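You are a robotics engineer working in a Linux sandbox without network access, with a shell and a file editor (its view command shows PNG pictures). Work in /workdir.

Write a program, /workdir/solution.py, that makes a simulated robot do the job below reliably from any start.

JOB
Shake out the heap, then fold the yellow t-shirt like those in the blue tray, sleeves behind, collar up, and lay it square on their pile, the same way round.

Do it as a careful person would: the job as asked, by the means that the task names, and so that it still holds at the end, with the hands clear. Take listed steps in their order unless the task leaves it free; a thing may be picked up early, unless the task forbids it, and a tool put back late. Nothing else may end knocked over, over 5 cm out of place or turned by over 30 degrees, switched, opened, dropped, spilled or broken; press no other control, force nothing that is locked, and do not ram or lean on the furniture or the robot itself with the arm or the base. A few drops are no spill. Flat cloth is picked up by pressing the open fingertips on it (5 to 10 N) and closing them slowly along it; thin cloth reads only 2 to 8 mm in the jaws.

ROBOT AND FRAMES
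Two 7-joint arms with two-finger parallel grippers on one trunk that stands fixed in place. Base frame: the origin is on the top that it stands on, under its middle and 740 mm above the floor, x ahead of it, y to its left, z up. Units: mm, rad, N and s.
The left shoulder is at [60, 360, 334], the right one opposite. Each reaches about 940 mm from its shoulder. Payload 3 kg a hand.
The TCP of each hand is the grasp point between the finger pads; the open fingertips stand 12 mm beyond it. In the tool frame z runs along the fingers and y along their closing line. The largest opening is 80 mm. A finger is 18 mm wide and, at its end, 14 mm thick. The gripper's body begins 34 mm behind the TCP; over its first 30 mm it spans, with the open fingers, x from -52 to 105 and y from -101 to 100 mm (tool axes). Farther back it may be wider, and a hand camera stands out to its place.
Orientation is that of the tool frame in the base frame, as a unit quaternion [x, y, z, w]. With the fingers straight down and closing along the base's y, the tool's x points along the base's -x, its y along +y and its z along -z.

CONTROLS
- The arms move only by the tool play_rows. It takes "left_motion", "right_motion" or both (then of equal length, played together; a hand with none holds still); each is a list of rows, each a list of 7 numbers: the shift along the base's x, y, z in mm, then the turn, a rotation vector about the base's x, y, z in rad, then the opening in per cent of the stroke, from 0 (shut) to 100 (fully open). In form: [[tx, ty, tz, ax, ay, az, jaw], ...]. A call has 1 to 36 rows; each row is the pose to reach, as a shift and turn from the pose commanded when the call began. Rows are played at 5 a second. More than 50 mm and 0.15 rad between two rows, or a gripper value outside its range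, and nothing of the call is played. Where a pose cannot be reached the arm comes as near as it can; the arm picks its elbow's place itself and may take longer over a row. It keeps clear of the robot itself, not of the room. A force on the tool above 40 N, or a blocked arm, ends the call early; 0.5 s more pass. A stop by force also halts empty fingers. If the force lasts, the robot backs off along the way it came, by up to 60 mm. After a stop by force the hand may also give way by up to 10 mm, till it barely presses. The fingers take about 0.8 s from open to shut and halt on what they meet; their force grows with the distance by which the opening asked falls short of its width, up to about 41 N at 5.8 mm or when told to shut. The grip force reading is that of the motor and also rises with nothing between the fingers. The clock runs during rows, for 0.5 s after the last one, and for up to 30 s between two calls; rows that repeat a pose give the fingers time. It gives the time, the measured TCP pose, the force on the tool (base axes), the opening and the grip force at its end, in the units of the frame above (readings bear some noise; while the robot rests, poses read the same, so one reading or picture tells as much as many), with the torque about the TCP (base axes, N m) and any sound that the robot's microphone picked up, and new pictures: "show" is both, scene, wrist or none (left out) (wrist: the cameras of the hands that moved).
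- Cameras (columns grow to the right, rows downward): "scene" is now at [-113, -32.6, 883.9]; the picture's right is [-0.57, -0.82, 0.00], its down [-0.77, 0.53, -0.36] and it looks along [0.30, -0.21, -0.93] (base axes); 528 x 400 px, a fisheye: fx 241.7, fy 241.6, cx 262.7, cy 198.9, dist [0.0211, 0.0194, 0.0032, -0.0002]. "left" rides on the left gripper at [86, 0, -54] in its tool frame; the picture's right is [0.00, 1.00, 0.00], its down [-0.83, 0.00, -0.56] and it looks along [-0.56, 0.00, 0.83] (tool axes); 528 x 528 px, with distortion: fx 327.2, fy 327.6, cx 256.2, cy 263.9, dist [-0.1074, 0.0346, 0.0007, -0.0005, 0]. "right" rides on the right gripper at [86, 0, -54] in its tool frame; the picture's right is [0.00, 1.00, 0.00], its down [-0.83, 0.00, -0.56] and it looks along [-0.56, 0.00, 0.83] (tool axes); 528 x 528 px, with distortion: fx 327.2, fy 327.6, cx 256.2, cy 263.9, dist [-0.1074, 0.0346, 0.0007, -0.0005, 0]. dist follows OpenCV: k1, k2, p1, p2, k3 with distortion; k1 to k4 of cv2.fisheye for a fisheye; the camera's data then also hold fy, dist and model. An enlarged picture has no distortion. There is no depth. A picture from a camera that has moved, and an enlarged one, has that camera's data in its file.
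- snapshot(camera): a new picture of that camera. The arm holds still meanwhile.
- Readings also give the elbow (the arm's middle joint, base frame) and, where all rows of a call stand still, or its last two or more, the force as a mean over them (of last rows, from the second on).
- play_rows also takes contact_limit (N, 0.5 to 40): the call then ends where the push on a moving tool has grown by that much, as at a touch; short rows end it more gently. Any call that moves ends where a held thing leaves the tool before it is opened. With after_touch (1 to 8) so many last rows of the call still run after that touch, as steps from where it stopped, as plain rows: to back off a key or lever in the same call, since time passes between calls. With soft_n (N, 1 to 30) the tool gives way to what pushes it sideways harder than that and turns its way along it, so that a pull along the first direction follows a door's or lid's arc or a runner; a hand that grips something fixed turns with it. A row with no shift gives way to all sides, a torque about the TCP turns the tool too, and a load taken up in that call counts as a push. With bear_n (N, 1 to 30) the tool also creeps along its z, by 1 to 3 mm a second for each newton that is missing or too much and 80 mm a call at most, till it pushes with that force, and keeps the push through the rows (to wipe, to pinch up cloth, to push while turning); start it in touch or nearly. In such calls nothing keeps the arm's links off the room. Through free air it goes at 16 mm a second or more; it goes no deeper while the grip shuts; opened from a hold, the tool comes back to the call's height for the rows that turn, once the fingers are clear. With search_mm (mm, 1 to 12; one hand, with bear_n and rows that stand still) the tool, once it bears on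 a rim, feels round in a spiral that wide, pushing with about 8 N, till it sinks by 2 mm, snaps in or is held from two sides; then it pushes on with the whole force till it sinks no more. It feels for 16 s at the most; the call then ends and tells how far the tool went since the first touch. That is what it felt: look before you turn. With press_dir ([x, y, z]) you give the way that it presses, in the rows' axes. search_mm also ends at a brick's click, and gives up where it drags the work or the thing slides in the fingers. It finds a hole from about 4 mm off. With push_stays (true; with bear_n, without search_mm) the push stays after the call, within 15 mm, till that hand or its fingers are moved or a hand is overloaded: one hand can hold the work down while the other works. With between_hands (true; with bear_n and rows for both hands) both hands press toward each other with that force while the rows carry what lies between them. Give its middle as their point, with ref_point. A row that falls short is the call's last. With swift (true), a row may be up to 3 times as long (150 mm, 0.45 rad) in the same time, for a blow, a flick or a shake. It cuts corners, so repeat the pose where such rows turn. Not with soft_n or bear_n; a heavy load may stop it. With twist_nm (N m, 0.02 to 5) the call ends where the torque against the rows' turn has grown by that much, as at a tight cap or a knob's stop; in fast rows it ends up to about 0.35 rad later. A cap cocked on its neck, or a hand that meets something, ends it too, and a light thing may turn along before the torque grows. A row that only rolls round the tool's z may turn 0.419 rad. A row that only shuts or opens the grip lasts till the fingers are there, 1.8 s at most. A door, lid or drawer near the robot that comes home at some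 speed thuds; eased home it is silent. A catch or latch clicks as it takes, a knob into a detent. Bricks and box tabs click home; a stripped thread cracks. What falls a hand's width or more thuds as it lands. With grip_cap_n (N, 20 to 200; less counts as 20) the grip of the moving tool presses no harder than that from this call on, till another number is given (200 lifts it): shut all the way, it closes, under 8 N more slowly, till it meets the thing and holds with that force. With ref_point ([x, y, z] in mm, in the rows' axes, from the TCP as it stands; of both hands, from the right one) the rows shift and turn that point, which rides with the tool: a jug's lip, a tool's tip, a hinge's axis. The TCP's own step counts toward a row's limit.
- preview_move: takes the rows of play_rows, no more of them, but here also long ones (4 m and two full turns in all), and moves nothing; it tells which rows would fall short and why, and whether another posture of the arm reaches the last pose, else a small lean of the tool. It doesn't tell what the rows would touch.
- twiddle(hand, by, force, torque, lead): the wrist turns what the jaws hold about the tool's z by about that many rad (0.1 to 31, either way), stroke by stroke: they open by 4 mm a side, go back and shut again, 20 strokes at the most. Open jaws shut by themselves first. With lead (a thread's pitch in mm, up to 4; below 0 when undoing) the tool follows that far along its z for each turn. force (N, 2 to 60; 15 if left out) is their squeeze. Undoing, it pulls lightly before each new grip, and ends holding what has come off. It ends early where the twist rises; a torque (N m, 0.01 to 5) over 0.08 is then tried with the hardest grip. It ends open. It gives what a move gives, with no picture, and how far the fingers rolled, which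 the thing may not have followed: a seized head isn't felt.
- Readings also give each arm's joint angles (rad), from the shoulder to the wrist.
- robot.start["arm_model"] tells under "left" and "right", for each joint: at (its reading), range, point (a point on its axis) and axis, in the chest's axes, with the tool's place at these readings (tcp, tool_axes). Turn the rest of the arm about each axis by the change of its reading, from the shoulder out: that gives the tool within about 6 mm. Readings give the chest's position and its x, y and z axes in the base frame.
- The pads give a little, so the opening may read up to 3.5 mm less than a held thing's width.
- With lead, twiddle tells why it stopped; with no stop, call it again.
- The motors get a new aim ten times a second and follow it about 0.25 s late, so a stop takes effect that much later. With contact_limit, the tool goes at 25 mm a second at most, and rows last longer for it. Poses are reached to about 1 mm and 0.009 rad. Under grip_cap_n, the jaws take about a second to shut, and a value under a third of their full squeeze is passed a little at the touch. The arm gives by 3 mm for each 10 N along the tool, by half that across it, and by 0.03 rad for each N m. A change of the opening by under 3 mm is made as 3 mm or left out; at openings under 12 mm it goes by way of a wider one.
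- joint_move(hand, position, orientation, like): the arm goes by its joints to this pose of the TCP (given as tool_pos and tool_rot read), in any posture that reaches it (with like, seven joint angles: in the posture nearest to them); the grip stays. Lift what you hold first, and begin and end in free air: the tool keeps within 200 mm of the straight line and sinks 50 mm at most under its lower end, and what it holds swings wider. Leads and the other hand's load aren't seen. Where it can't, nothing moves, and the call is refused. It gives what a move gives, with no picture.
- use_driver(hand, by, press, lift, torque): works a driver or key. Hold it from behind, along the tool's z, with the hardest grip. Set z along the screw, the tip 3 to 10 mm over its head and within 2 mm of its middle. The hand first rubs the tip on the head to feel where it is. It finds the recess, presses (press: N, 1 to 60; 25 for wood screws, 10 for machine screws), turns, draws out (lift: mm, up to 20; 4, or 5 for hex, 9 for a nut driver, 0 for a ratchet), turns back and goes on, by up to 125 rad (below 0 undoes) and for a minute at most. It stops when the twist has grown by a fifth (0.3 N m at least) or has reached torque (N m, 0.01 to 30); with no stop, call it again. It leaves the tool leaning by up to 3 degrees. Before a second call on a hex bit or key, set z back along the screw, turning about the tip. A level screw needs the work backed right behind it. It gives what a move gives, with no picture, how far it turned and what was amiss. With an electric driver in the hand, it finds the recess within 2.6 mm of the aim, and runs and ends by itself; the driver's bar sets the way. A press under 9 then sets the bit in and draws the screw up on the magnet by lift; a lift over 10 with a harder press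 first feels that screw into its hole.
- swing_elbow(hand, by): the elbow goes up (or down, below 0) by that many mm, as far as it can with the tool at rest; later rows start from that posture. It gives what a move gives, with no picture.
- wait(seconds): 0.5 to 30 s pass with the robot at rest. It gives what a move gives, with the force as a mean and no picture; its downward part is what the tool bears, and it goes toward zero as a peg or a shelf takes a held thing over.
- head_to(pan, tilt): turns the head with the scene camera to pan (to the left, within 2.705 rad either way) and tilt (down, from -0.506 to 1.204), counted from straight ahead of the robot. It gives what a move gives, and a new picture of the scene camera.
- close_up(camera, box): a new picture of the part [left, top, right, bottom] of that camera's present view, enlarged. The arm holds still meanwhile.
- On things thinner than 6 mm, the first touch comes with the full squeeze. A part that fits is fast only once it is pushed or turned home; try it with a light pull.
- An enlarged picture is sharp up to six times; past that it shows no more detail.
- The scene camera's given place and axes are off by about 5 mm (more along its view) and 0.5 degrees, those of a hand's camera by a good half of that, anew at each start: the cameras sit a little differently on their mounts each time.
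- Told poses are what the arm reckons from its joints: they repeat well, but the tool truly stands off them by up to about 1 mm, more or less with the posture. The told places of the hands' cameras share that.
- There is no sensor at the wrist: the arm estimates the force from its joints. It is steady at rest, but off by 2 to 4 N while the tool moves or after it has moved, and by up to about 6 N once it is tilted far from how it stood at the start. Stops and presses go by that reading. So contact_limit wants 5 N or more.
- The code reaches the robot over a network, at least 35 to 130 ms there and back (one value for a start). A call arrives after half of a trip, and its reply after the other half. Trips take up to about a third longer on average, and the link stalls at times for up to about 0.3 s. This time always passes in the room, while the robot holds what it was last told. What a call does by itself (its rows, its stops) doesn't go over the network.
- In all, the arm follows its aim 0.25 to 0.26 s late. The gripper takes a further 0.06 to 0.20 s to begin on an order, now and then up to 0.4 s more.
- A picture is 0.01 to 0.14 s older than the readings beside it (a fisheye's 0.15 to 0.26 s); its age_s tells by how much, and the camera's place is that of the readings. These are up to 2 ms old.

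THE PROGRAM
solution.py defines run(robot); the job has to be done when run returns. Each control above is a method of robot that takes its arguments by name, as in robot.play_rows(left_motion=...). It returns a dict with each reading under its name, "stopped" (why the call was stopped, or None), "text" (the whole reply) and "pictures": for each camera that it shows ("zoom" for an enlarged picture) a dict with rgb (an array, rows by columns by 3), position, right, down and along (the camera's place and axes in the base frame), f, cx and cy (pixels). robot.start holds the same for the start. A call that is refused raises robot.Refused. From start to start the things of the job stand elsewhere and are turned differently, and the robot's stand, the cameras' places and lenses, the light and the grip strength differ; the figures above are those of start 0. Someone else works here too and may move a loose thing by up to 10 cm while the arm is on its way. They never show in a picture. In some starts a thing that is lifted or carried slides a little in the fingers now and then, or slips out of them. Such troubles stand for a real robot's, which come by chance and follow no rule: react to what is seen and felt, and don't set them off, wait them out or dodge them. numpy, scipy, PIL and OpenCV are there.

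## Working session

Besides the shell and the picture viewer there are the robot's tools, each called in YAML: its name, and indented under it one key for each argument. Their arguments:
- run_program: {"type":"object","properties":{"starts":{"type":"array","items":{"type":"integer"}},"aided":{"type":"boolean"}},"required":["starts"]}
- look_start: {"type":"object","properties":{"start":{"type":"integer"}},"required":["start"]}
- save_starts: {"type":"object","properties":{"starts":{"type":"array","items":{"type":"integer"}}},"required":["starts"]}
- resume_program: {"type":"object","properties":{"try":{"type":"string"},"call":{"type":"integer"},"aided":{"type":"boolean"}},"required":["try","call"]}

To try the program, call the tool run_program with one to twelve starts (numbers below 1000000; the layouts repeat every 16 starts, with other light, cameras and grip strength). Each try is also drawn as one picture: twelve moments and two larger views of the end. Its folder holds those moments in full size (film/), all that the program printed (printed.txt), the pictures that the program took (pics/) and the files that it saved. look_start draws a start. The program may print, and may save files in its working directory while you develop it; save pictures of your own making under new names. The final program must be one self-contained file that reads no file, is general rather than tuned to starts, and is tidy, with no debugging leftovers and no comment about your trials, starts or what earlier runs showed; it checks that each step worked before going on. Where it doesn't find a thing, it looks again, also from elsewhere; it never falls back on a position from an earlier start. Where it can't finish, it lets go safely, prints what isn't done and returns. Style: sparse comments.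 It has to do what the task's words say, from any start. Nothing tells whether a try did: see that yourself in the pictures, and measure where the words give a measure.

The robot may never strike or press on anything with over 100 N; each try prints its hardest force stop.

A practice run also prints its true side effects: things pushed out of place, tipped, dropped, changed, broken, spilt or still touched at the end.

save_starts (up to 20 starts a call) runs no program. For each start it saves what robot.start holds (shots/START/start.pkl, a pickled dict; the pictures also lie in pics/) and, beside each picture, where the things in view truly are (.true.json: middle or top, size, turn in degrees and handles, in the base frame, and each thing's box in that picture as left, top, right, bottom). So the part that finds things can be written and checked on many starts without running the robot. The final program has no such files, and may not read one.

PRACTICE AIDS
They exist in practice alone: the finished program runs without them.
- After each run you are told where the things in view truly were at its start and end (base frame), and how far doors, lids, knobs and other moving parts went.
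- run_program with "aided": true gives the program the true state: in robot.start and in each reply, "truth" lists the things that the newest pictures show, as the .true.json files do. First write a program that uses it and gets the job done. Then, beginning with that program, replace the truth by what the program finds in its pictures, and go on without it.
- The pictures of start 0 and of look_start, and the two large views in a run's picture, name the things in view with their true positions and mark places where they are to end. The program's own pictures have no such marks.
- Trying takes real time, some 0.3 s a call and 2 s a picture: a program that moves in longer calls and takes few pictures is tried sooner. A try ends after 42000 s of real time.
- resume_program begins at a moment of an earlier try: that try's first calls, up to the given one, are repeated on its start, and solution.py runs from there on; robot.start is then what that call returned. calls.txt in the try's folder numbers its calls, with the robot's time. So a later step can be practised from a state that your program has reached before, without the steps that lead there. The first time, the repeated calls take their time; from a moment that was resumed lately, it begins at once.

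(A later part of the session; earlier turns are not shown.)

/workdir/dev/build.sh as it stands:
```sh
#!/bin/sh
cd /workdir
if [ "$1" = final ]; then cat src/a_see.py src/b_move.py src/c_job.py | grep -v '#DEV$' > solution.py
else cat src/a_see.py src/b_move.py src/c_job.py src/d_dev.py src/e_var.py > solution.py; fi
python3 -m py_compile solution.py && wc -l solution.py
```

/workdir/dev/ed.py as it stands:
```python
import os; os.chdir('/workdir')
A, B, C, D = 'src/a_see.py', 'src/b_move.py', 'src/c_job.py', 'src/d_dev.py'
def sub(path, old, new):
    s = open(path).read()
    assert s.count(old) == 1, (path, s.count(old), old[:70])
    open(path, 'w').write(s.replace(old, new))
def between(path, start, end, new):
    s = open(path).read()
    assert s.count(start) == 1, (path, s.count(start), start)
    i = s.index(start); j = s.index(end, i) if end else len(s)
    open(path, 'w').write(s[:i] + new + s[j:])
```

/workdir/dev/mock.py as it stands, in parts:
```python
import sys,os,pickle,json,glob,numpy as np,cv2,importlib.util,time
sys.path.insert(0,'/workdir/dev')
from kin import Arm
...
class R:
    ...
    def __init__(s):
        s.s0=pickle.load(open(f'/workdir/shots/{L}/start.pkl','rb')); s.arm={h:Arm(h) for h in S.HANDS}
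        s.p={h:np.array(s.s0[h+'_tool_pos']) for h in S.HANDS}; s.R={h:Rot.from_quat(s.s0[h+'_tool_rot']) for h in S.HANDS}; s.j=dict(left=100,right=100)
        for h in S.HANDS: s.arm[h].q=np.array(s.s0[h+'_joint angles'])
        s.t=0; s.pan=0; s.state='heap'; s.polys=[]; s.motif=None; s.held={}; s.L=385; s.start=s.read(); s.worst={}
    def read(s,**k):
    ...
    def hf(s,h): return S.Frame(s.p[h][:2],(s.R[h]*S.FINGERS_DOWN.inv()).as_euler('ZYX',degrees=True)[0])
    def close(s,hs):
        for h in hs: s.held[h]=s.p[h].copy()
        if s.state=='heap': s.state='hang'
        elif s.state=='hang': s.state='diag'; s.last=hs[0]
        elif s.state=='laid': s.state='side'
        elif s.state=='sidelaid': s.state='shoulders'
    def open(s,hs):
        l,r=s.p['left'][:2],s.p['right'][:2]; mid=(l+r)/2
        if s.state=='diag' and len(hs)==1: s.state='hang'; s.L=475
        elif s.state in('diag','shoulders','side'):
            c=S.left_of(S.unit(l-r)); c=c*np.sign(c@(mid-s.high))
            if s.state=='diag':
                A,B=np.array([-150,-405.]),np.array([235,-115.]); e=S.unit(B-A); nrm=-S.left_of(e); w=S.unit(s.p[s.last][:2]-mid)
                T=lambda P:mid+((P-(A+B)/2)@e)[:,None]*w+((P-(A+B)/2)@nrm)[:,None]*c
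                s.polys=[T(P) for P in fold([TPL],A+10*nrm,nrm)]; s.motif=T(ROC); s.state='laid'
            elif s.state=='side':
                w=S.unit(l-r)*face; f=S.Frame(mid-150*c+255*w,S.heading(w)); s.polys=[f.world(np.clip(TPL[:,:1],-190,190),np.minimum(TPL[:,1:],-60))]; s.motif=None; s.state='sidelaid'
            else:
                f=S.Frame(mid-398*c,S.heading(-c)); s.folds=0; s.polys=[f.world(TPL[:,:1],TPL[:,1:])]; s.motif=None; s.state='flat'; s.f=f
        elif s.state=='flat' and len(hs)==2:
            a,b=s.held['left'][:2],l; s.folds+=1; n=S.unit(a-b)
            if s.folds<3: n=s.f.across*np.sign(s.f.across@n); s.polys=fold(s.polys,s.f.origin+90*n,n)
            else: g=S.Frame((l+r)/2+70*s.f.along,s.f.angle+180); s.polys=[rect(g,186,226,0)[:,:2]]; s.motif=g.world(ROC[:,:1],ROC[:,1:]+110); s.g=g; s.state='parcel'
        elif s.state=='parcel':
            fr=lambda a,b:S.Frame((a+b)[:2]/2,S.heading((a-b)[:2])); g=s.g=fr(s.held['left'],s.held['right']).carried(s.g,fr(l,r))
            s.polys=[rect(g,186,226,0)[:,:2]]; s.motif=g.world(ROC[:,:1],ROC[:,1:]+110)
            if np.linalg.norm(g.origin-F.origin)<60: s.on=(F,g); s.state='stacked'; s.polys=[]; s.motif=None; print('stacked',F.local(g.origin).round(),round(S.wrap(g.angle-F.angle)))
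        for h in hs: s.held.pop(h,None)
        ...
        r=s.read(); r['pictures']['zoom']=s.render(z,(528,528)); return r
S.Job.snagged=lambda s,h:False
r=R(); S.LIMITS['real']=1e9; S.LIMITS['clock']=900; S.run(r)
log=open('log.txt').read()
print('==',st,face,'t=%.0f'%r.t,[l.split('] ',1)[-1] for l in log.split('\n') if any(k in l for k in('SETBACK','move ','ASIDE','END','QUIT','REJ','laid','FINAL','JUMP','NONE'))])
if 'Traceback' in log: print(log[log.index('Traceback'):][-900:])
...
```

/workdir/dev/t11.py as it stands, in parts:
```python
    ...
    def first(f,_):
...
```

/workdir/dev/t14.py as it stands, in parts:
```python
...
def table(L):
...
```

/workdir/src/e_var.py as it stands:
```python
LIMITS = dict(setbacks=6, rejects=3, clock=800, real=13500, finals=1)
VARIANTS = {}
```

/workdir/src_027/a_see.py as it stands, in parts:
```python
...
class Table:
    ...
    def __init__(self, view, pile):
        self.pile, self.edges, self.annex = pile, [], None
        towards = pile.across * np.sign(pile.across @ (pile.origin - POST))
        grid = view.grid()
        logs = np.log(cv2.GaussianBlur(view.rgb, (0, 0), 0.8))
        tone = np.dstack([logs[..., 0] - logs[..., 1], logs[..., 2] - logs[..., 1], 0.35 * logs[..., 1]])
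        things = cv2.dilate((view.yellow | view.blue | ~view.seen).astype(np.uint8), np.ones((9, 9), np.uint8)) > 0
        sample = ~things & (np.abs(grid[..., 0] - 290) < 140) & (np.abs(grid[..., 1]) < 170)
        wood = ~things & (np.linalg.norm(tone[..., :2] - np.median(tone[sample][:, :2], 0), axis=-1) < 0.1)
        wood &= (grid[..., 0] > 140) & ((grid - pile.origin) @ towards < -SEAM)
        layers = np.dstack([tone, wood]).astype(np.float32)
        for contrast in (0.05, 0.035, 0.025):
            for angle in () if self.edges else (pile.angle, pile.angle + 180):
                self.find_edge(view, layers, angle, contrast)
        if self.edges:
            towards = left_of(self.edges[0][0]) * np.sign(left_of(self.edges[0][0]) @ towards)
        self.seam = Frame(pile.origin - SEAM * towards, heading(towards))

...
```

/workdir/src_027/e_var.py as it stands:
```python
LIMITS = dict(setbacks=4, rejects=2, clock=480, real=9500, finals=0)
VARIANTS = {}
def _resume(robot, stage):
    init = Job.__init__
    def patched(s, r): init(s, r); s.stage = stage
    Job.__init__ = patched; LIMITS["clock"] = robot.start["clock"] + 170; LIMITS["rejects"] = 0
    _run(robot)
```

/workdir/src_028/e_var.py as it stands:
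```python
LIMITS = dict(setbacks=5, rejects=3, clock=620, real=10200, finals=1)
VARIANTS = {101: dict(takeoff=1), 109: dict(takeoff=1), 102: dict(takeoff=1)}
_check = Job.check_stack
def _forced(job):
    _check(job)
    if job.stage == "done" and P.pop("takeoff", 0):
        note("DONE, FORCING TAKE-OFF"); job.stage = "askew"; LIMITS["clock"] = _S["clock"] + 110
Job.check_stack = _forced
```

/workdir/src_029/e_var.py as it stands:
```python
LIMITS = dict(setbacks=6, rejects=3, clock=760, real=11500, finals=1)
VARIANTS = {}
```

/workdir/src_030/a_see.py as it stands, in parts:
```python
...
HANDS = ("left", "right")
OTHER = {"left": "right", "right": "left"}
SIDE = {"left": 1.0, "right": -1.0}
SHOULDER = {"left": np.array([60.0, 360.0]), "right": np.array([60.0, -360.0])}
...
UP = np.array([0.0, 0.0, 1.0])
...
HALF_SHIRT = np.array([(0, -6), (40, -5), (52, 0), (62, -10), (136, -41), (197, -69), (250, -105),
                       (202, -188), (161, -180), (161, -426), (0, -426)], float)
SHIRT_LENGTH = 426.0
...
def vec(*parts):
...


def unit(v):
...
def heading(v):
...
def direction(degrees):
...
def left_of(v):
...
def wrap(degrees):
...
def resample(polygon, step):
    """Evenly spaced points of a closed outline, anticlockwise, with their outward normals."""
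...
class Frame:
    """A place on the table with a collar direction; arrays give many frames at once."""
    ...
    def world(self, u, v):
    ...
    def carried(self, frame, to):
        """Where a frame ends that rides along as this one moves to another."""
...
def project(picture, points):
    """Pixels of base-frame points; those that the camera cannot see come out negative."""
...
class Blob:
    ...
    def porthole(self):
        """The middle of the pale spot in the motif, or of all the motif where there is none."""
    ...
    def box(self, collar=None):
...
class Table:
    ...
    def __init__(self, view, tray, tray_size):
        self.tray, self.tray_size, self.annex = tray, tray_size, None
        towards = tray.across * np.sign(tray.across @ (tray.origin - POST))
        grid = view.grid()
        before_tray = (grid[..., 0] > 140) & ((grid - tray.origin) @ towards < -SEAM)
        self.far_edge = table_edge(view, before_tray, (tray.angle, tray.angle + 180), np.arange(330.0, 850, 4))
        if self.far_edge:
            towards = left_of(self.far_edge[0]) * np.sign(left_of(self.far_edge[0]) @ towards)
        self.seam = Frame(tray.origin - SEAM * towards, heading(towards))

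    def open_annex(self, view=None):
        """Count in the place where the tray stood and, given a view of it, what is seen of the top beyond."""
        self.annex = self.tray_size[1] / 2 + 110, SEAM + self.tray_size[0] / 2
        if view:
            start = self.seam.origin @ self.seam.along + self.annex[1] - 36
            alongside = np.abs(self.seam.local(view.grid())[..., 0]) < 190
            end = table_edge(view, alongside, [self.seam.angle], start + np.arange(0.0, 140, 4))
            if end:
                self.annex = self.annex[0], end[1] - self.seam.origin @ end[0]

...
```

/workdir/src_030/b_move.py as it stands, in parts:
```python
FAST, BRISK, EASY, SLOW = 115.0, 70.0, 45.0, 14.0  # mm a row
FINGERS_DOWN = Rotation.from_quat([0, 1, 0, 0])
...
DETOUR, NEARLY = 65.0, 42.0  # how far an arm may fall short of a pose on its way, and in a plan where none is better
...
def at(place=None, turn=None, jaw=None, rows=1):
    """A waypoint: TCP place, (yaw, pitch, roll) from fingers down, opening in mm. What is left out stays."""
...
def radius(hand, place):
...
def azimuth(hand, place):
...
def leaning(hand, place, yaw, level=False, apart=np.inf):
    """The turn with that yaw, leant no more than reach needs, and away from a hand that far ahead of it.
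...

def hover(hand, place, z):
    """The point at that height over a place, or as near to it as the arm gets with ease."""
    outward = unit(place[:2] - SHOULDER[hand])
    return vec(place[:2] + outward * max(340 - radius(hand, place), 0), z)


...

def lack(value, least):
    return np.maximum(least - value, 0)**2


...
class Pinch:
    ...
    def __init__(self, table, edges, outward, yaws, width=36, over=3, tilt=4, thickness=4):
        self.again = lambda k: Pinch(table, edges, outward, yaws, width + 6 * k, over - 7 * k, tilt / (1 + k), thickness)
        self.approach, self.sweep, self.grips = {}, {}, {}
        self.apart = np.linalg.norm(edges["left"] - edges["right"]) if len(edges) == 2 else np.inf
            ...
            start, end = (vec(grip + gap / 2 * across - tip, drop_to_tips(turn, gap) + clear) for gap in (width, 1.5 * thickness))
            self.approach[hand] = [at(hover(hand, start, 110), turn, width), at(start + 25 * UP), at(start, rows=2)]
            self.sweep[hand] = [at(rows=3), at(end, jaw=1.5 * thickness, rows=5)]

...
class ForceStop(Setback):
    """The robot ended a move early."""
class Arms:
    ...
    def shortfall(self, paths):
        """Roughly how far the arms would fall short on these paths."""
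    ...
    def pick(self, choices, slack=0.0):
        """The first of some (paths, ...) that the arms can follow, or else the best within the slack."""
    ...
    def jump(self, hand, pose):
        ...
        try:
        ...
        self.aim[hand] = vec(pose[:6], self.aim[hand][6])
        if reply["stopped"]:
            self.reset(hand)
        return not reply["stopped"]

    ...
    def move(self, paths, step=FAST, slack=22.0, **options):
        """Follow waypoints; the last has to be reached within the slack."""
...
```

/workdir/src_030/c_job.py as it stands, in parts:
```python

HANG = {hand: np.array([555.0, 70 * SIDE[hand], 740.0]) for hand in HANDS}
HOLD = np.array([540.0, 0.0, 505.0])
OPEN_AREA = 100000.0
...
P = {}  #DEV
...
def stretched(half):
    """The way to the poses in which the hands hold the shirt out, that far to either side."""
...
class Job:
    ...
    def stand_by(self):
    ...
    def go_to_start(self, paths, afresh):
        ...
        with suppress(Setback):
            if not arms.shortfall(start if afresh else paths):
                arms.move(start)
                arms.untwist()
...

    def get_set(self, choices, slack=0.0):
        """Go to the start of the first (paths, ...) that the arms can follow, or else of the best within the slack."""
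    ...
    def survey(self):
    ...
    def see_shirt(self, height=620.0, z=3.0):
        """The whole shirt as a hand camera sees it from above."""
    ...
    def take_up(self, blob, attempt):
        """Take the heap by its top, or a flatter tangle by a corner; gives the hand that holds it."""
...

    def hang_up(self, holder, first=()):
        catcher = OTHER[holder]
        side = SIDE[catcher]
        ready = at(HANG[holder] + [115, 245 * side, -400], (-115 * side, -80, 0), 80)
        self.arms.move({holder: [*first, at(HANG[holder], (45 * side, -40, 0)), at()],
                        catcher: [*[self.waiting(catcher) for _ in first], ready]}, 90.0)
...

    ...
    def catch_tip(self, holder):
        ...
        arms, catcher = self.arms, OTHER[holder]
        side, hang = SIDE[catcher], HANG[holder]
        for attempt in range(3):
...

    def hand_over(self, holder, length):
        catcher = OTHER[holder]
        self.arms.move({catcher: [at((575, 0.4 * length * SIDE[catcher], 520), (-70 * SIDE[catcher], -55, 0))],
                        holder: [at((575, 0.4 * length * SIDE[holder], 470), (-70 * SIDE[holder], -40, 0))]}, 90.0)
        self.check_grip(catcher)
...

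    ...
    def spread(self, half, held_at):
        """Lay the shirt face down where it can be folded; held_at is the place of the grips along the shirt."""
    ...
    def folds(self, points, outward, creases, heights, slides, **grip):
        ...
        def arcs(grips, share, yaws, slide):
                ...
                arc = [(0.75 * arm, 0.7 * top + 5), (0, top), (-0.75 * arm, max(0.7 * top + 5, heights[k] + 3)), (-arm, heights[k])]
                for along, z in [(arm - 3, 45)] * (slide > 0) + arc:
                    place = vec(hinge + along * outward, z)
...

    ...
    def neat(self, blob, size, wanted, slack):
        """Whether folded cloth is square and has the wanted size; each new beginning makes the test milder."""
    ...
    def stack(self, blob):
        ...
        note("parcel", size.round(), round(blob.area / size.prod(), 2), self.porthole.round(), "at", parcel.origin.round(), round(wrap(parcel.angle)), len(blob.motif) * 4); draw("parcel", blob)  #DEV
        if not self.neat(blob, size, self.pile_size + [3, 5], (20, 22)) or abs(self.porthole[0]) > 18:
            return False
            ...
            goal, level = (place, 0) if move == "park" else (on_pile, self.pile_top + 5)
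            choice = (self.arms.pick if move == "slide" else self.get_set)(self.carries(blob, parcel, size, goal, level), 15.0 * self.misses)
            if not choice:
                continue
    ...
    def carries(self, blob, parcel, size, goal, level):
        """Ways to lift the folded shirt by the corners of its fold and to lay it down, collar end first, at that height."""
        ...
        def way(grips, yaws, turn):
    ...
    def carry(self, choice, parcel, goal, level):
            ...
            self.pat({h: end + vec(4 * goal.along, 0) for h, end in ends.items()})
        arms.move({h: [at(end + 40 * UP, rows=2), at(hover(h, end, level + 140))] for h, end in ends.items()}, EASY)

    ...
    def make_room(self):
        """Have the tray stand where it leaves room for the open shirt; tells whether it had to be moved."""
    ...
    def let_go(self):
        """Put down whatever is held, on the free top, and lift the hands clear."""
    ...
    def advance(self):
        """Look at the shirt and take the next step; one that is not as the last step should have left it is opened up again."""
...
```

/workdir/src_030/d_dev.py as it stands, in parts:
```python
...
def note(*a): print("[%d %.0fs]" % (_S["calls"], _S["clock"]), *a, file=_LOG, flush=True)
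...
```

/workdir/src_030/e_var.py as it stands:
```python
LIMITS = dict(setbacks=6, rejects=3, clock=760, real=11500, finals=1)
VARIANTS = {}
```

```bash
cd /workdir; cat > /tmp/e5.py <<'EOF'
import sys; sys.path.insert(0,'/workdir/dev')
from ed import *
between(B, 'def hover(', 'def lack(', '''def off_the_feet(places):
    """The common shift that gives hands at these places room to rise beside their own arm's foot."""
    return vec(sum(unit(place[:2] - SHOULDER[hand]) * max(340 - radius(hand, place), 0) for hand, place in places.items()), 0)


def leaving(places, sweep=None):
    """The way of both opened hands off the cloth, sweeping their fingers out of it first."""
    start = np.zeros(3) if sweep is None else vec(sweep, 0)
    outward = off_the_feet({hand: place + start for hand, place in places.items()})
    steps = [(start, 3)] * (sweep is not None) + [(start + 20 * UP, 1), (start + outward + 75 * UP, 1)]
    return {hand: [at(place + step, rows=rows) for step, rows in steps] for hand, place in places.items()}


''')
sub(B, '''            self.approach[hand] = [at(hover(hand, start, 110), turn, width), at(start + 25 * UP), at(start, rows=2)]''',
'''            hover = vec(start[:2], np.interp(radius(hand, start), (350, 450), (P.get("hz", 72), 110))) + off_the_feet(edges)
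            self.approach[hand] = [at(hover, turn, width), at(start + 25 * UP), at(start, rows=2)]''')
sub(B, '''        if reply["stopped"]:
            raise ForceStop(reply["stopped"])
        return last, miss[last]''', '''        if reply["stopped"] and "(arm near" not in reply["stopped"]:  # an arm that only lagged behind may go on
            raise ForceStop(reply["stopped"])
        return last, miss[last]''')
sub(C, '''        arms.move({h: [at(end + 40 * UP, rows=2), at(hover(h, end, level + 140))] for h, end in ends.items()}, EASY)''',
'''        arms.move({h: [at(end + 40 * UP, rows=2), at(end + off_the_feet(ends) + 90 * UP)] for h, end in ends.items()}, EASY)''')
sub(C, '''            if not arms.shortfall(start if afresh else paths):
                arms.move(start)''', '''            if arms.shortfall(start if afresh else paths) <= NEARLY * afresh:
                arms.move(start, slack=NEARLY)''')
sub(C, '''            choice = (self.arms.pick if move == "slide" else self.get_set)(self.carries(blob, parcel, size, goal, level), 15.0 * self.misses)
''', '''            carries = self.carries(blob, parcel, size, goal, level)
            choice = move == "slide" and self.arms.pick(carries) or self.get_set(carries, 15.0 * self.misses)
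''')
sub(C, '[(arm - 3, 45)] * (slide > 0)', '[(arm + 8, 45)] * (slide > 0)')
sub(C, '''        if not self.neat(blob, size, self.pile_size + [3, 5], (20, 22)) or abs(self.porthole[0]) > 18:''',
'''        if not self.neat(blob, size, self.pile_size + [3, 2], (21, 25)) or np.any(np.abs(self.porthole - [0, -20]) > 21):''')
# hanging over the top
sub(C, '''HANG = {hand: np.array([555.0, 70 * SIDE[hand], 740.0]) for hand in HANDS}
''', '')
sub(C, '''    def hang_up(self, holder, first=()):
        catcher = OTHER[holder]
        side = SIDE[catcher]
        ready = at(HANG[holder] + [115, 245 * side, -400], (-115 * side, -80, 0), 80)
        self.arms.move({holder: [*first, at(HANG[holder], (45 * side, -40, 0)), at()],''', '''    def hang_place(self, hand):
        """Where that hand holds the shirt up: so far inside the top's edge that it would fall on the top."""
        place = vec(555, 70 * SIDE[hand])
        outward, offset = self.table.far_edge or (np.zeros(2), np.inf)
        return vec(place - np.clip(place @ outward + 110 - offset, 0, 135) * outward, 740)

    def hang_up(self, holder, first=()):
        catcher = OTHER[holder]
        side, hang = SIDE[catcher], self.hang_place(holder)
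        ready = at(hang + [115, 245 * side, -400], (-115 * side, -80, 0), 80)
        self.arms.move({holder: [*first, at(hang, (45 * side, -40, 0)), at()],''')
sub(C, 'side, hang = SIDE[catcher], HANG[holder]', 'side, hang = SIDE[catcher], self.hang_place(holder)')
sub(C, '''        self.arms.move({catcher: [at((575, 0.4 * length * SIDE[catcher], 520), (-70 * SIDE[catcher], -55, 0))],
                        holder: [at((575, 0.4 * length * SIDE[holder], 470), (-70 * SIDE[holder], -40, 0))]}, 90.0)''',
'''        side, place = SIDE[catcher], self.hang_place(catcher) + [20, 30 * SIDE[catcher], -220]
        self.arms.move({catcher: [at(place, (-70 * side, -55, 0))],
                        holder: [at(place - [0, 0.8 * length * side, 50], (70 * side, -40, 0))]}, 90.0)''')
EOF
python3 /tmp/e5.py; grep -n "HANG\|hover" src/*.py | cut -c1-120; dev/build.sh; dev/mockall.sh 2>&1 | cut -c1-170; cat dev/mockall.sh; sed -n 8p dev/mock.py; sed -n 30p dev/mock.py; sed -n 32p dev/mock.py; grep -n "rim=(closed" dev/mock.py
```

```text
src/b_move.py:141:            hover = vec(start[:2], np.interp(radius(hand, start), (350, 450), (P.get("hz", 72), 110)))
src/b_move.py:142:            self.approach[hand] = [at(hover, turn, width), at(start + 25 * UP), at(start, rows=2)]
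1903 solution.py
== 1 -1 t=240 [set NONE of 0 least inf slack 00, park [440 50] -95, slide [ 500 -220] 17, lay [ 500 -219] 17, END]
== 0 1 t=262 [set NONE of 0 least inf slack 00, park [500 170] -20, slide [ 440 -130] 92, lay [ 439 -129] 92, END]
== 2 1 t=208 [set NONE of 0 least inf slack 00, slide [590 260] 152, lay [590 260] 152, END]
== 3 -1 t=245 [set NONE of 0 least inf slack 00, park [380 110] -110, slide [ 440 -160] 31, lay [ 439 -160] 31, END]
== 5 -1 t=201 [set NONE of 0 least inf slack 00, slide [560 320] 152, lay [560 320] 152, END]
== 4 1 t=222 [set NONE of 0 least inf slack 00, park [440 110] 15, slide [ 440 -160] 29, lay [ 440 -160] 29, END]
== 6 1 t=209 [set NONE of 0 least inf slack 00, slide [650 260] 137, lay [650 260] 137, END]
== 7 -1 t=205 [set NONE of 0 least inf slack 00, slide [560 260] 166, lay [561 261] 166, END]
== 9 -1 t=195 [set NONE of 0 least inf slack 00, slide [650 260] 137, lay [650 260] 137, END]
== 8 1 t=224 [set NONE of 0 least inf slack 00, park [560 110] 135, slide [ 410 -100] 124, lay [ 412 -100] 124, END]
== 10 1 t=242 [set NONE of 0 least inf slack 00, park [440 50] 90, slide [620 290] 138, lay [620 291] 138, END]
== 11 -1 t=242 [set NONE of 0 least inf slack 00, park [380 110] -110, slide [ 440 -160] 31, lay [ 440 -160] 31, END]
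== 13 -1 t=193 [set NONE of 0 least inf slack 00, slide [590 290] 149, lay [590 291] 149, END]
== 12 1 t=226 [set NONE of 0 least inf slack 00, park [560 80] 135, slide [ 380 -100] 122, lay [ 382 -100] 122, END]
== 14 1 t=245 [set NONE of 0 least inf slack 00, park [440 50] 90, slide [620 290] 138, lay [620 291] 138, END]
== 15 -1 t=257 [set NONE of 0 least inf slack 00, park [590 110] 125, slide [ 440 -100] 117, lay [ 439 -100] 117, END]
#!/bin/bash
cd /workdir
(for s in ${@:-0 1 2 3 4 5 6 7 8 9 10 11 12 13 14 15}; do echo "$s $((1 - 2*((s+${FLIP:-0})%2)))"; done) | xargs -P 2 -L1 python3 dev/mock.py 2>&1 | grep -v "^   IK\|^stacked\|^Trying\|^quit" | sed "s/'laid [a-z]*', //g; s/'set NONE of 0', //; s/'ASIDE[^']*', //; s/'FINAL[^']*', //; s/move //g; s/[.']//g" | tr -s ' ' | cut -c1-170
LAY={0:(550,160,47,271,30,500),1:(479,-511,-43,397,-196,550),2:(747,453,47,454,375,480),3:(410,-444,-44,345,-93,534),4:(406,-439,-46,334,-119,542),5:(815,385,47,490,325,490),6:(820,360,47,515,283,490),7:(489,753,91,322,470,710),8:(420,-425,-41,330,-91,534),9:(815,415,47,519,374,490),10:(509,543,93,364,270,710),11:(392,-452,-44,345,-105,534),12:(354,-483,-43,362,-110,534),13:(525,535,89,348,249,726),14:(421,648,93,377,376,720),15:(531,117,42,189,78,475)}[L]
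        for h in S.HANDS: r.update({h+'_elbow':s.arm[h].fk(s.arm[h].q)[2][3].tolist(),h+'_tool_pos':s.p[h].tolist(),h+'_tool_rot':s.R[h].as_quat().tolist(),h+'_finger_gap':max(s.j[h]*.8,7. if s.state=='parcel' else 3.),h+'_ft_force':[0,0,0],h+'_joint angles':s.arm[h].q.tolist()})
    def joint_move(s,hand,like,position,orientation,**k): s.p[hand]=np.array(position); s.R[hand]=Rot.from_quat(orientation); s.arm[hand].q=np.array(like); s.arm[hand].move(s.p[hand],s.R[hand].as_matrix(),False); s.arm[hand].move(s.p[hand],s.R[hand].as_matrix(),False); s.t+=2; return s.read()
51:            if closed and len(closed)==1 and s.p[closed[0]][2]<30 and abs(F.gap(s.p[closed[0]][:2],(230,290)))<15 and abs((s.R[closed[0]]*S.FINGERS_DOWN.inv()).as_euler('ZYX',degrees=True)[1]-30)<1: s.rim=(closed[0],s.hf(closed[0]),F); continue
```

```bash
cd /workdir; cat > dev/hybrid.py <<'EOF'
LIMITS = dict(setbacks=999, rejects=999, clock=99999, real=2400, finals=999)
VARIANTS = {}
class _Next(Exception): pass
def _rect(F,w,l,z): return np.array([vec(F.world(u*w/2,v*l/2),z) for u,v in((1,1),(1,-1),(-1,-1),(-1,1))])
_TPL=np.vstack([HALF_SHIRT,HALF_SHIRT[-2:0:-1]*[-1,1]]); _ROC=np.array([(0,-102),(15,-130),(30,-202),(-30,-202),(-15,-130)],float)
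_Y,_N=(200,160,50),(60,65,100)
def _lift(Q,z=3): return np.c_[Q,np.full(len(Q),z)]
def _fold(polys,p,n):
    out=[]
    for Q in polys:
        Q=resample(Q,4)[0]; s=(Q-p)@n
        if (s<0).sum()>2: out.append(Q[s<=0])
        if (s>0).sum()>2: out.append((Q-2*s[:,None]*n)[s>0])
    return out
class Fake:
    rim=on=None
    def __init__(s,real,job,start):
        s.real=real; s.Refused=real.Refused; s.last_r=job.arms.state; s.job=job; s.F=job.tray; s.edge=job.table.far_edge; s.cams=real.start['pictures']; s.sc=job.scene
        s.j=dict(left=100,right=100); s.state='heap'; s.heap=job.shirt_at; s.polys=[]; s.motif=None; s.held={}; s.overs=0; s.face=1; s.rng=np.random.default_rng(start); s.sync(s.last_r)
    def sync(s,r):
        s.p={h:np.array(r[h+'_tool_pos'],float) for h in HANDS}; s.R={h:Rotation.from_quat(r[h+'_tool_rot']) for h in HANDS}; s.last_r=r; return s.read()
    def read(s):
        r=dict(s.last_r,pictures={})
        for h in HANDS: r[h+'_finger_gap']=max(r[h+'_finger_gap'],7. if s.state=='parcel' else 3.)
        return r
    def joint_move(s,**k): return s.sync(s.real.joint_move(**k))
    def preview_move(s,**k): return dict(text=s.real.preview_move(**k)['text'])
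    def play_rows(s,**k):
        r=s.real.play_rows(**k); M={h:np.array(k[h+'_motion']) for h in HANDS if h+'_motion' in k}; n=len(next(iter(M.values()))); p0,R0=dict(s.p),dict(s.R)
        m=re.search(r"(?:out of reach.*?|stopped in )row (\d+)",r['text']); n=min(n,int(m[1])) if m else n; slid=False
        for i in range(n):
            for h,m in M.items(): s.p[h],s.R[h]=p0[h]+m[i,:3],Rotation.from_rotvec(m[i,3:6])*R0[h]
            closed=[h for h,m in M.items() if m[i,6]==0 and s.j[h]>0]; opened=[h for h,m in M.items() if m[i,6]>0 and s.j[h]==0]
            for h,m in M.items(): s.j[h]=m[i,6]
            if s.rim and s.j[s.rim[0]]==0: s.F=s.rim[1].carried(s.rim[2],s.hf(s.rim[0]))
            if len(closed)==1 and s.p[closed[0]][2]<30 and abs((s.R[closed[0]]*FINGERS_DOWN.inv()).as_euler('ZYX',degrees=True)[1]-30)<2: s.rim=(closed[0],s.hf(closed[0]),s.F); continue
            if opened and s.rim: s.rim=None; slid=True; continue
            if closed: s.close(closed)
            if opened: s.open(opened)
            elif len(s.held)==2 and s.p['left'][2]>150: s.high=(s.p['left']+s.p['right'])[:2]/2
        if slid:
            for t in s.real.snapshot(camera='scene').get('truth') or []:
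                if t['name']=='shirt tray': s.F=Frame(t['centre'][:2],s.F.angle+(t['yaw']+90-s.F.angle+90)%180-90)
        return s.sync(r)
    def hf(s,h): return Frame(s.p[h][:2],(s.R[h]*FINGERS_DOWN.inv()).as_euler('ZYX',degrees=True)[0])
    def close(s,hs):
        for h in hs: s.held[h]=s.p[h].copy()
        if s.state=='heap': s.state='hang'
        elif s.state=='hang': s.state='diag'
    def open(s,hs):
        l,r=s.p['left'][:2],s.p['right'][:2]; mid=(l+r)/2
        if s.state=='diag' and len(hs)==1: s.state='hang'; s.overs+=1
        elif s.state in('shoulders','hem') and len(hs)==2:
            c=left_of(unit(l-r)); c=c*np.sign(c@(mid-s.high)); f=Frame(mid-398*c,heading(-c)) if s.state=='hem' else Frame(mid+70*c,heading(c))
            f=Frame(f.origin+s.rng.normal(0,8,2),f.angle+s.rng.normal(0,2)); s.folds=0; s.polys=[f.world(_TPL[:,:1],_TPL[:,1:])]; s.motif=None; s.state='flat'; s.f=f
        elif s.state=='flat' and len(hs)==2:
            a,b=s.held['left'][:2],l; n=unit(a-b)
            if s.folds==2 and np.linalg.norm(a-b)<130: s.polys=[Q+b-a for Q in s.polys]; note('HYB drawn')
            elif s.folds<2: s.folds+=1; n=s.f.across*np.sign(s.f.across@n); s.polys=_fold(s.polys,s.f.origin+90*n,n)
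            else: g=Frame((l+r)/2+70*s.f.along,s.f.angle+180); s.polys=[_rect(g,186,226,0)[:,:2]]; s.motif=g.world(_ROC[:,:1],_ROC[:,1:]+120); s.g=g; s.state='parcel'
        elif s.state=='parcel' and len(hs)==2:
            fr=lambda a,b:Frame((a+b)[:2]/2,heading((a-b)[:2])); g=s.g=fr(s.held['left'],s.held['right']).carried(s.g,fr(l,r))
            s.polys=[_rect(g,186,226,0)[:,:2]]; s.motif=g.world(_ROC[:,:1],_ROC[:,1:]+120)
            if np.linalg.norm(g.origin-s.F.origin)<60: s.on=(s.F,g); s.state='stacked'; s.polys=[]; s.motif=None
        for h in hs: s.held.pop(h,None)
    def render(s,c,shape):
        F=s.F; im=np.full((*shape,3),(120,110,110),np.uint8); T=Frame(s.edge[0]*(s.edge[1]-400),heading(s.edge[0])); Pf=lambda Q:F.world(Q[:,:1],Q[:,1:]+114); hole=[0,-145]+8*direction(np.arange(0,360,40.))
        items=[(_rect(T,2000,800,0),(200,160,120)),(_rect(F,*s.job.tray_size,12),(90,165,195)),(_rect(F,177,217,10),_Y),(_rect(F,177,217,46),_Y),(_lift(Pf(_ROC),46),_N),(_lift(Pf(hole),46),(230,230,220))]
        if s.on:
            g=s.on[0].carried(s.on[1],F); Pg=lambda Q:g.world(Q[:,:1],Q[:,1:]+120); items+=[(_rect(g,180,215,72),_Y),(_lift(Pg(_ROC),74),_N),(_lift(Pg(hole),74),(230,230,220))]
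        if s.state=='heap': items.append((_lift(s.heap+100*direction(np.arange(0,360,20.)),40),_Y))
        elif s.state=='hang':
            L=385 if s.overs<2 else 460; p=s.p[next(iter(s.held))]; a=vec(left_of(unit(p[:2]-np.array(c['position'][:2]))),0); items.append((np.array([p,p+50*a-(L-80)*UP,p-L*UP+[15,-12,0],p-50*a-(L-80)*UP]),_Y))
        elif s.state in('shoulders','diag','hem'):
            l,r=s.p['left'],s.p['right']; items.append((np.array([l,r,r-360*UP,l-360*UP]),_Y))
            if s.face<0: items.append(((l+r)/2+np.c_[_ROC[:,0]*0,_ROC[:,0],(-410-_ROC[:,1]) if s.state=='hem' else _ROC[:,1]+58],_N))
        else:
            items+=[(_lift(Q),_Y) for Q in s.polys]
            if s.motif is not None: items+=[(_lift(s.motif),_N),(_lift(s.g.world(hole[:,:1],hole[:,1:]+120)),(230,230,220))]
        for Q,col in items:
            Q=np.vstack([np.linspace(a,b,max(2,int(np.linalg.norm(a-b)/30))) for a,b in zip(Q,np.roll(Q,-1,0))]); U=project(c,Q); U=U[U[:,0]>-9e3]
            if len(U)>2: cv2.fillPoly(im,[np.round(U*8).astype(np.int32)],col,cv2.LINE_AA,3)
        return dict(c,rgb=im)
    def head_to(s,pan,tilt): return s.snapshot('scene')
    def snapshot(s,camera):
        r=s.read()
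        if camera=='scene': r['pictures']['scene']=s.render(s.sc,(400,528)); return r
        Q=s.R[camera]; c=dict(s.cams[camera],position=s.p[camera]+Q.apply([86,0,-54]),right=Q.apply([0,1,0]),down=Q.apply([-.829,0,-.559]),along=Q.apply([-.559,0,.829]))
        r['pictures'][camera]=s.render(c,(528,528)); return r
    def close_up(s,camera,box):
        c=s.sc; m=np.array([box[0]+box[2],box[1]+box[3]])/2-[c['cx'],c['cy']]; t=np.linalg.norm(m)/c['f']; m=unit(m); al,rt,dn=(np.array(c[k]) for k in('along','right','down'))
        al=np.cos(t)*al+np.sin(t)*(m[0]*rt+m[1]*dn); rt=unit(np.cross(dn,al))
        z=dict(position=c['position'],along=al,right=rt,down=np.cross(al,rt),f=264/np.tan((box[2]-box[0])/2/c['f']),cx=264,cy=264)
        r=s.read(); r['pictures']['zoom']=s.render(z,(528,528)); return r
def _abort(*a): raise _Next('relay')
def dev_main(robot):
    global peek, keep, rejected_hook, setback_hook, draw
    peek=keep=draw=lambda *a,**k:None
    def rejected_hook(job): raise _Next('rejected '+job.stage)
    start=int(os.getcwd().split("start")[-1].split("_")[0])
    job=Job(robot); job.survey(); arms=job.arms; heap=job.shirt_at
    blob=job.see_shirt(); hand=job.take_up(blob,0); out,off=job.table.far_edge
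    G=np.mgrid[420:900:20,-440:441:20].reshape(2,-1).T.astype(float); r=radius(hand,G)
    p=vec(G[np.argmax(np.minimum(G@out-off,200)-0.2*r-9*np.maximum(r-830,0)-np.maximum(np.abs(G[:,1])-300,0))],480); yaw=arms.aim[hand][3]; up=vec(arms.place(hand)[:2],480)
    try: arms.move({hand:[at(up,leaning(hand,up,yaw)),at(p,leaning(hand,p,azimuth(hand,p))),at(rows=3)]},90.,60)
    except Setback as e: note('drop',e)
    arms.move({hand:[at(jaw=80),at(rows=4)]},90.,60); job.stand_by(); note('HYB dropped',p)
    job.shirt_at=heap; fake=arms.robot=Fake(robot,job,start); Job.snagged=lambda s,h:False
    job.make_room(); job.shirt_at=heap
    try: job.advance(); note('HYB hang ok')
    except Setback as e: note('HYB hang SETBACK',e)
    Job.lay_by=Job.take_up=Job.take_off=_abort
    for trial in range(start//16,99):
        part=('hem','shoulders')[trial%2]; fake.face=(1,-1)[trial//2%2]; fake.on=None; fake.state='none'; fake.polys=[]; fake.motif=None; t0=_S['clock']; c0=_S['calls']; sb=[]
        try:
            job.let_go(); job.stage='loose'; job.misses=job.refolds=job.shifts=job.stackings=0; job.relays=2; job.failed=[]; job.make_room(); half=158 if part=='hem' else 138
            arms.move({h:[*w,at(jaw=0)] for h,w in stretched(half).items()}); fake.state=part; job.spread(half,-70 if part=='shoulders' else 28-SHIRT_LENGTH); job.lays=[part]
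            while job.stage!='done':
                try: job.advance(); job.misses=0
                except Setback as why:
                    note('SETBACK',why); sb.append(job.stage+':'+str(why)[:45]); job.misses+=1; job.let_go()
                    if len(sb)>3: raise _Next('setbacks')
            res='done'
        except (_Next,Setback) as e: res='FAIL %s @%s'%(str(e)[:50],job.stage)
        note('HYB',trial,part,fake.face,'from',c0,'t %.0f'%(_S['clock']-t0),'shifts',job.shifts,res,sb)
EOF
cp src/e_var.py dev/e_var_norm.py; cp dev/hybrid.py src/e_var.py; dev/build.sh
cat > /tmp/hy.py <<'EOF'
import sys,re
src=open('/workdir/dev/mock.py').read()
src=src.replace("S.LIMITS['real']=1e9; S.LIMITS['clock']=900","S.LIMITS['real']=1e9; S.LIMITS['clock']=520").replace("S.Job.snagged=lambda s,h:False","R.start0=1")
src=src.replace("s.start=s.read();","s.start=s.read(); s.start['pictures']=s.s0['pictures'];").replace("    def close(s,hs):","    def close(s,hs): s.held={h:0 for h in hs}\n    def close0(s,hs):").replace("    def open(s,hs):","    def open(s,hs): s.held={}\n    def open0(s,hs):")
src=src.replace("('SETBACK','move ','ASIDE','END','QUIT','REJ','laid','FINAL','JUMP','NONE')","('HYB','SETBACK')")
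exec(src)
EOF
python3 /tmp/hy.py 2 1 | grep -v "^   IK" | cut -c1-900
```

```text
2026 solution.py
quit
== 2 1 t=521 ['HYB dropped [420. 300. 480.]', 'HYB hang ok', 'HYB 0 hem 1 from 43 t 138 shifts 2 done []', 'HYB 1 shoulders 1 from 131 t 117 shifts 2 done []', 'HYB 2 hem -1 from 211 t 117 shifts 2 done []']
```

```bash
cd /workdir; grep -h "edges\|dropped" /tmp/mock/m_start2/log.txt | cut -c1-150; python3 /tmp/hy.py 4 1 | grep -v "^   IK" | cut -c1-500;  python3 /tmp/hy.py 15 1 | grep -v "^   IK" | cut -c1-500; python3 /tmp/hy.py 10 1 | grep -v "^   IK" | cut -c1-500; grep -n "def table_edge" -A28 src/a_see.py
```

```text
[8 11s] edges (array([-0.66903917,  0.74322715]), np.float64(378.0))
[17 21s] HYB dropped [420. 300. 480.]
quit
== 4 1 t=520 ['HYB dropped [740. 300. 480.]', 'HYB hang ok', 'HYB 0 hem 1 from 43 t 156 shifts 3 done []', 'HYB 1 shoulders 1 from 145 t 157 shifts 3 done []']
quit
== 15 1 t=521 ['HYB dropped [ 560. -300.  480.]', 'HYB hang ok', 'HYB 0 hem 1 from 78 t 146 shifts 3 done []', 'HYB 1 shoulders 1 from 175 t 52 shifts 0 FAIL relay @loose []', 'HYB 2 hem -1 from 220 t 158 shifts 3 done []']
quit
== 10 1 t=520 ['HYB dropped [ 880. -240.  480.]', 'HYB hang ok', 'HYB 0 hem 1 from 44 t 164 shifts 3 done []', 'HYB 1 shoulders 1 from 149 t 131 shifts 2 done []', 'HYB 2 hem -1 from 236 t 131 shifts 2 done []']
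310:def table_edge(view, region, angles, offsets):
311-    """The nearest long, sharp, straight border of the wood in a region, as (outward, offset); it faces about one of those ways."""
312-    grid = view.grid()
313-    logs = np.log(cv2.GaussianBlur(view.rgb, (0, 0), 0.8))
314-    tone = np.dstack([logs[..., 0] - logs[..., 1], logs[..., 2] - logs[..., 1], 0.35 * logs[..., 1]])
315-    things = cv2.dilate((view.yellow | view.blue | ~view.seen).astype(np.uint8), np.ones((9, 9), np.uint8)) > 0
316-    sample = ~things & (np.abs(grid[..., 0] - 290) < 140) & (np.abs(grid[..., 1]) < 170)
317-    wood = region & ~things & (np.linalg.norm(tone[..., :2] - np.median(tone[sample][:, :2], 0), axis=-1) < 0.1)
318-    layers, run = np.dstack([tone, wood]).astype(np.float32), np.arange(-800.0, 800, 8)
319-    for contrast, angle in product((0.05, 0.035, 0.025), angles):
320-        outwards, score = direction(angle + np.arange(-7, 7.1, 1)), []
321-        for outward in outwards:
322-            where = (offsets[:, None, None] * outward + run[:, None] * left_of(outward) - view.low) / view.res
323-            band = cv2.remap(layers, *np.moveaxis(where.astype(np.float32), -1, 0), cv2.INTER_LINEAR)
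324-            wooden = band[:-6, :, 3] > 0.9
325-            sharp = np.sum(wooden & (np.linalg.norm((band[2:-4] - band[6:])[..., :3], axis=-1) > contrast), 1)
326-            score.append(sharp * (sharp > 0.55 * (wooden.sum(1) + 8)))
327-        found = np.flatnonzero(np.max(score, 0) >= 22)
328-        if len(found):
329-            near = np.array(score)[:, found[0]:found[0] + 10]
330-            turn, offset = np.unravel_index(np.argmax(near), near.shape)
331-            return outwards[turn], offsets[found[0] + offset + 4]
332-    return None
333-
334-
335-class Table:
336-    """The free part of the top: inside its edges, clear of the tray and of the robot's own feet.
337-
338-    The tray stands at the top's end, partly on an annex; that is used only once the tray has made way.
```

```bash
cd /workdir; cat > /tmp/e6.py <<'EOF'
import sys; sys.path.insert(0,'/workdir/dev')
from ed import *
sub(A, '''table_edge(view, before_tray, (tray.angle, tray.angle + 180), np.arange(330.0, 850, 4))''', '''table_edge(view, before_tray, wrap(2 * tray.angle) / 2, np.arange(330.0, 850, 4))''')
sub(A, '''def table_edge(view, region, angles, offsets):
    """The nearest long, sharp, straight border of the wood in a region, as (outward, offset); it faces about one of those ways."""''',
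'''def table_edge(view, region, angle, offsets):
    """The nearest long, sharp, straight border of the wood in a region, as (outward, offset); it faces about that way."""''')
sub(A, '''    for contrast, angle in product((0.05, 0.035, 0.025), angles):''', '''    for contrast in (0.05, 0.035, 0.025):''')
sub(A, '[self.seam.angle], start', 'self.seam.angle, start')
EOF
python3 /tmp/e6.py; grep -h "\] edges" runs/02[789]*/log.txt runs/030*/log.txt | grep -o "array(\[ *-\?" | sort | uniq -c; grep -h "\] edges None" runs/02[789]*/log.txt runs/030*/log.txt | wc -l; dev/build.sh;  python3 /tmp/hy.py 2 1 | grep -v "^   IK" | cut -c1-500
```

```text
     16 array([
     20 array([ 
0
2026 solution.py
quit
== 2 1 t=522 ['HYB dropped [ 720. -140.  480.]', 'HYB hang ok', 'HYB 0 hem 1 from 43 t 161 shifts 3 done []', 'HYB 1 shoulders 1 from 144 t 155 shifts 3 done []', 'HYB 2 hem -1 from 244 t 123 shifts 2 done []']
```

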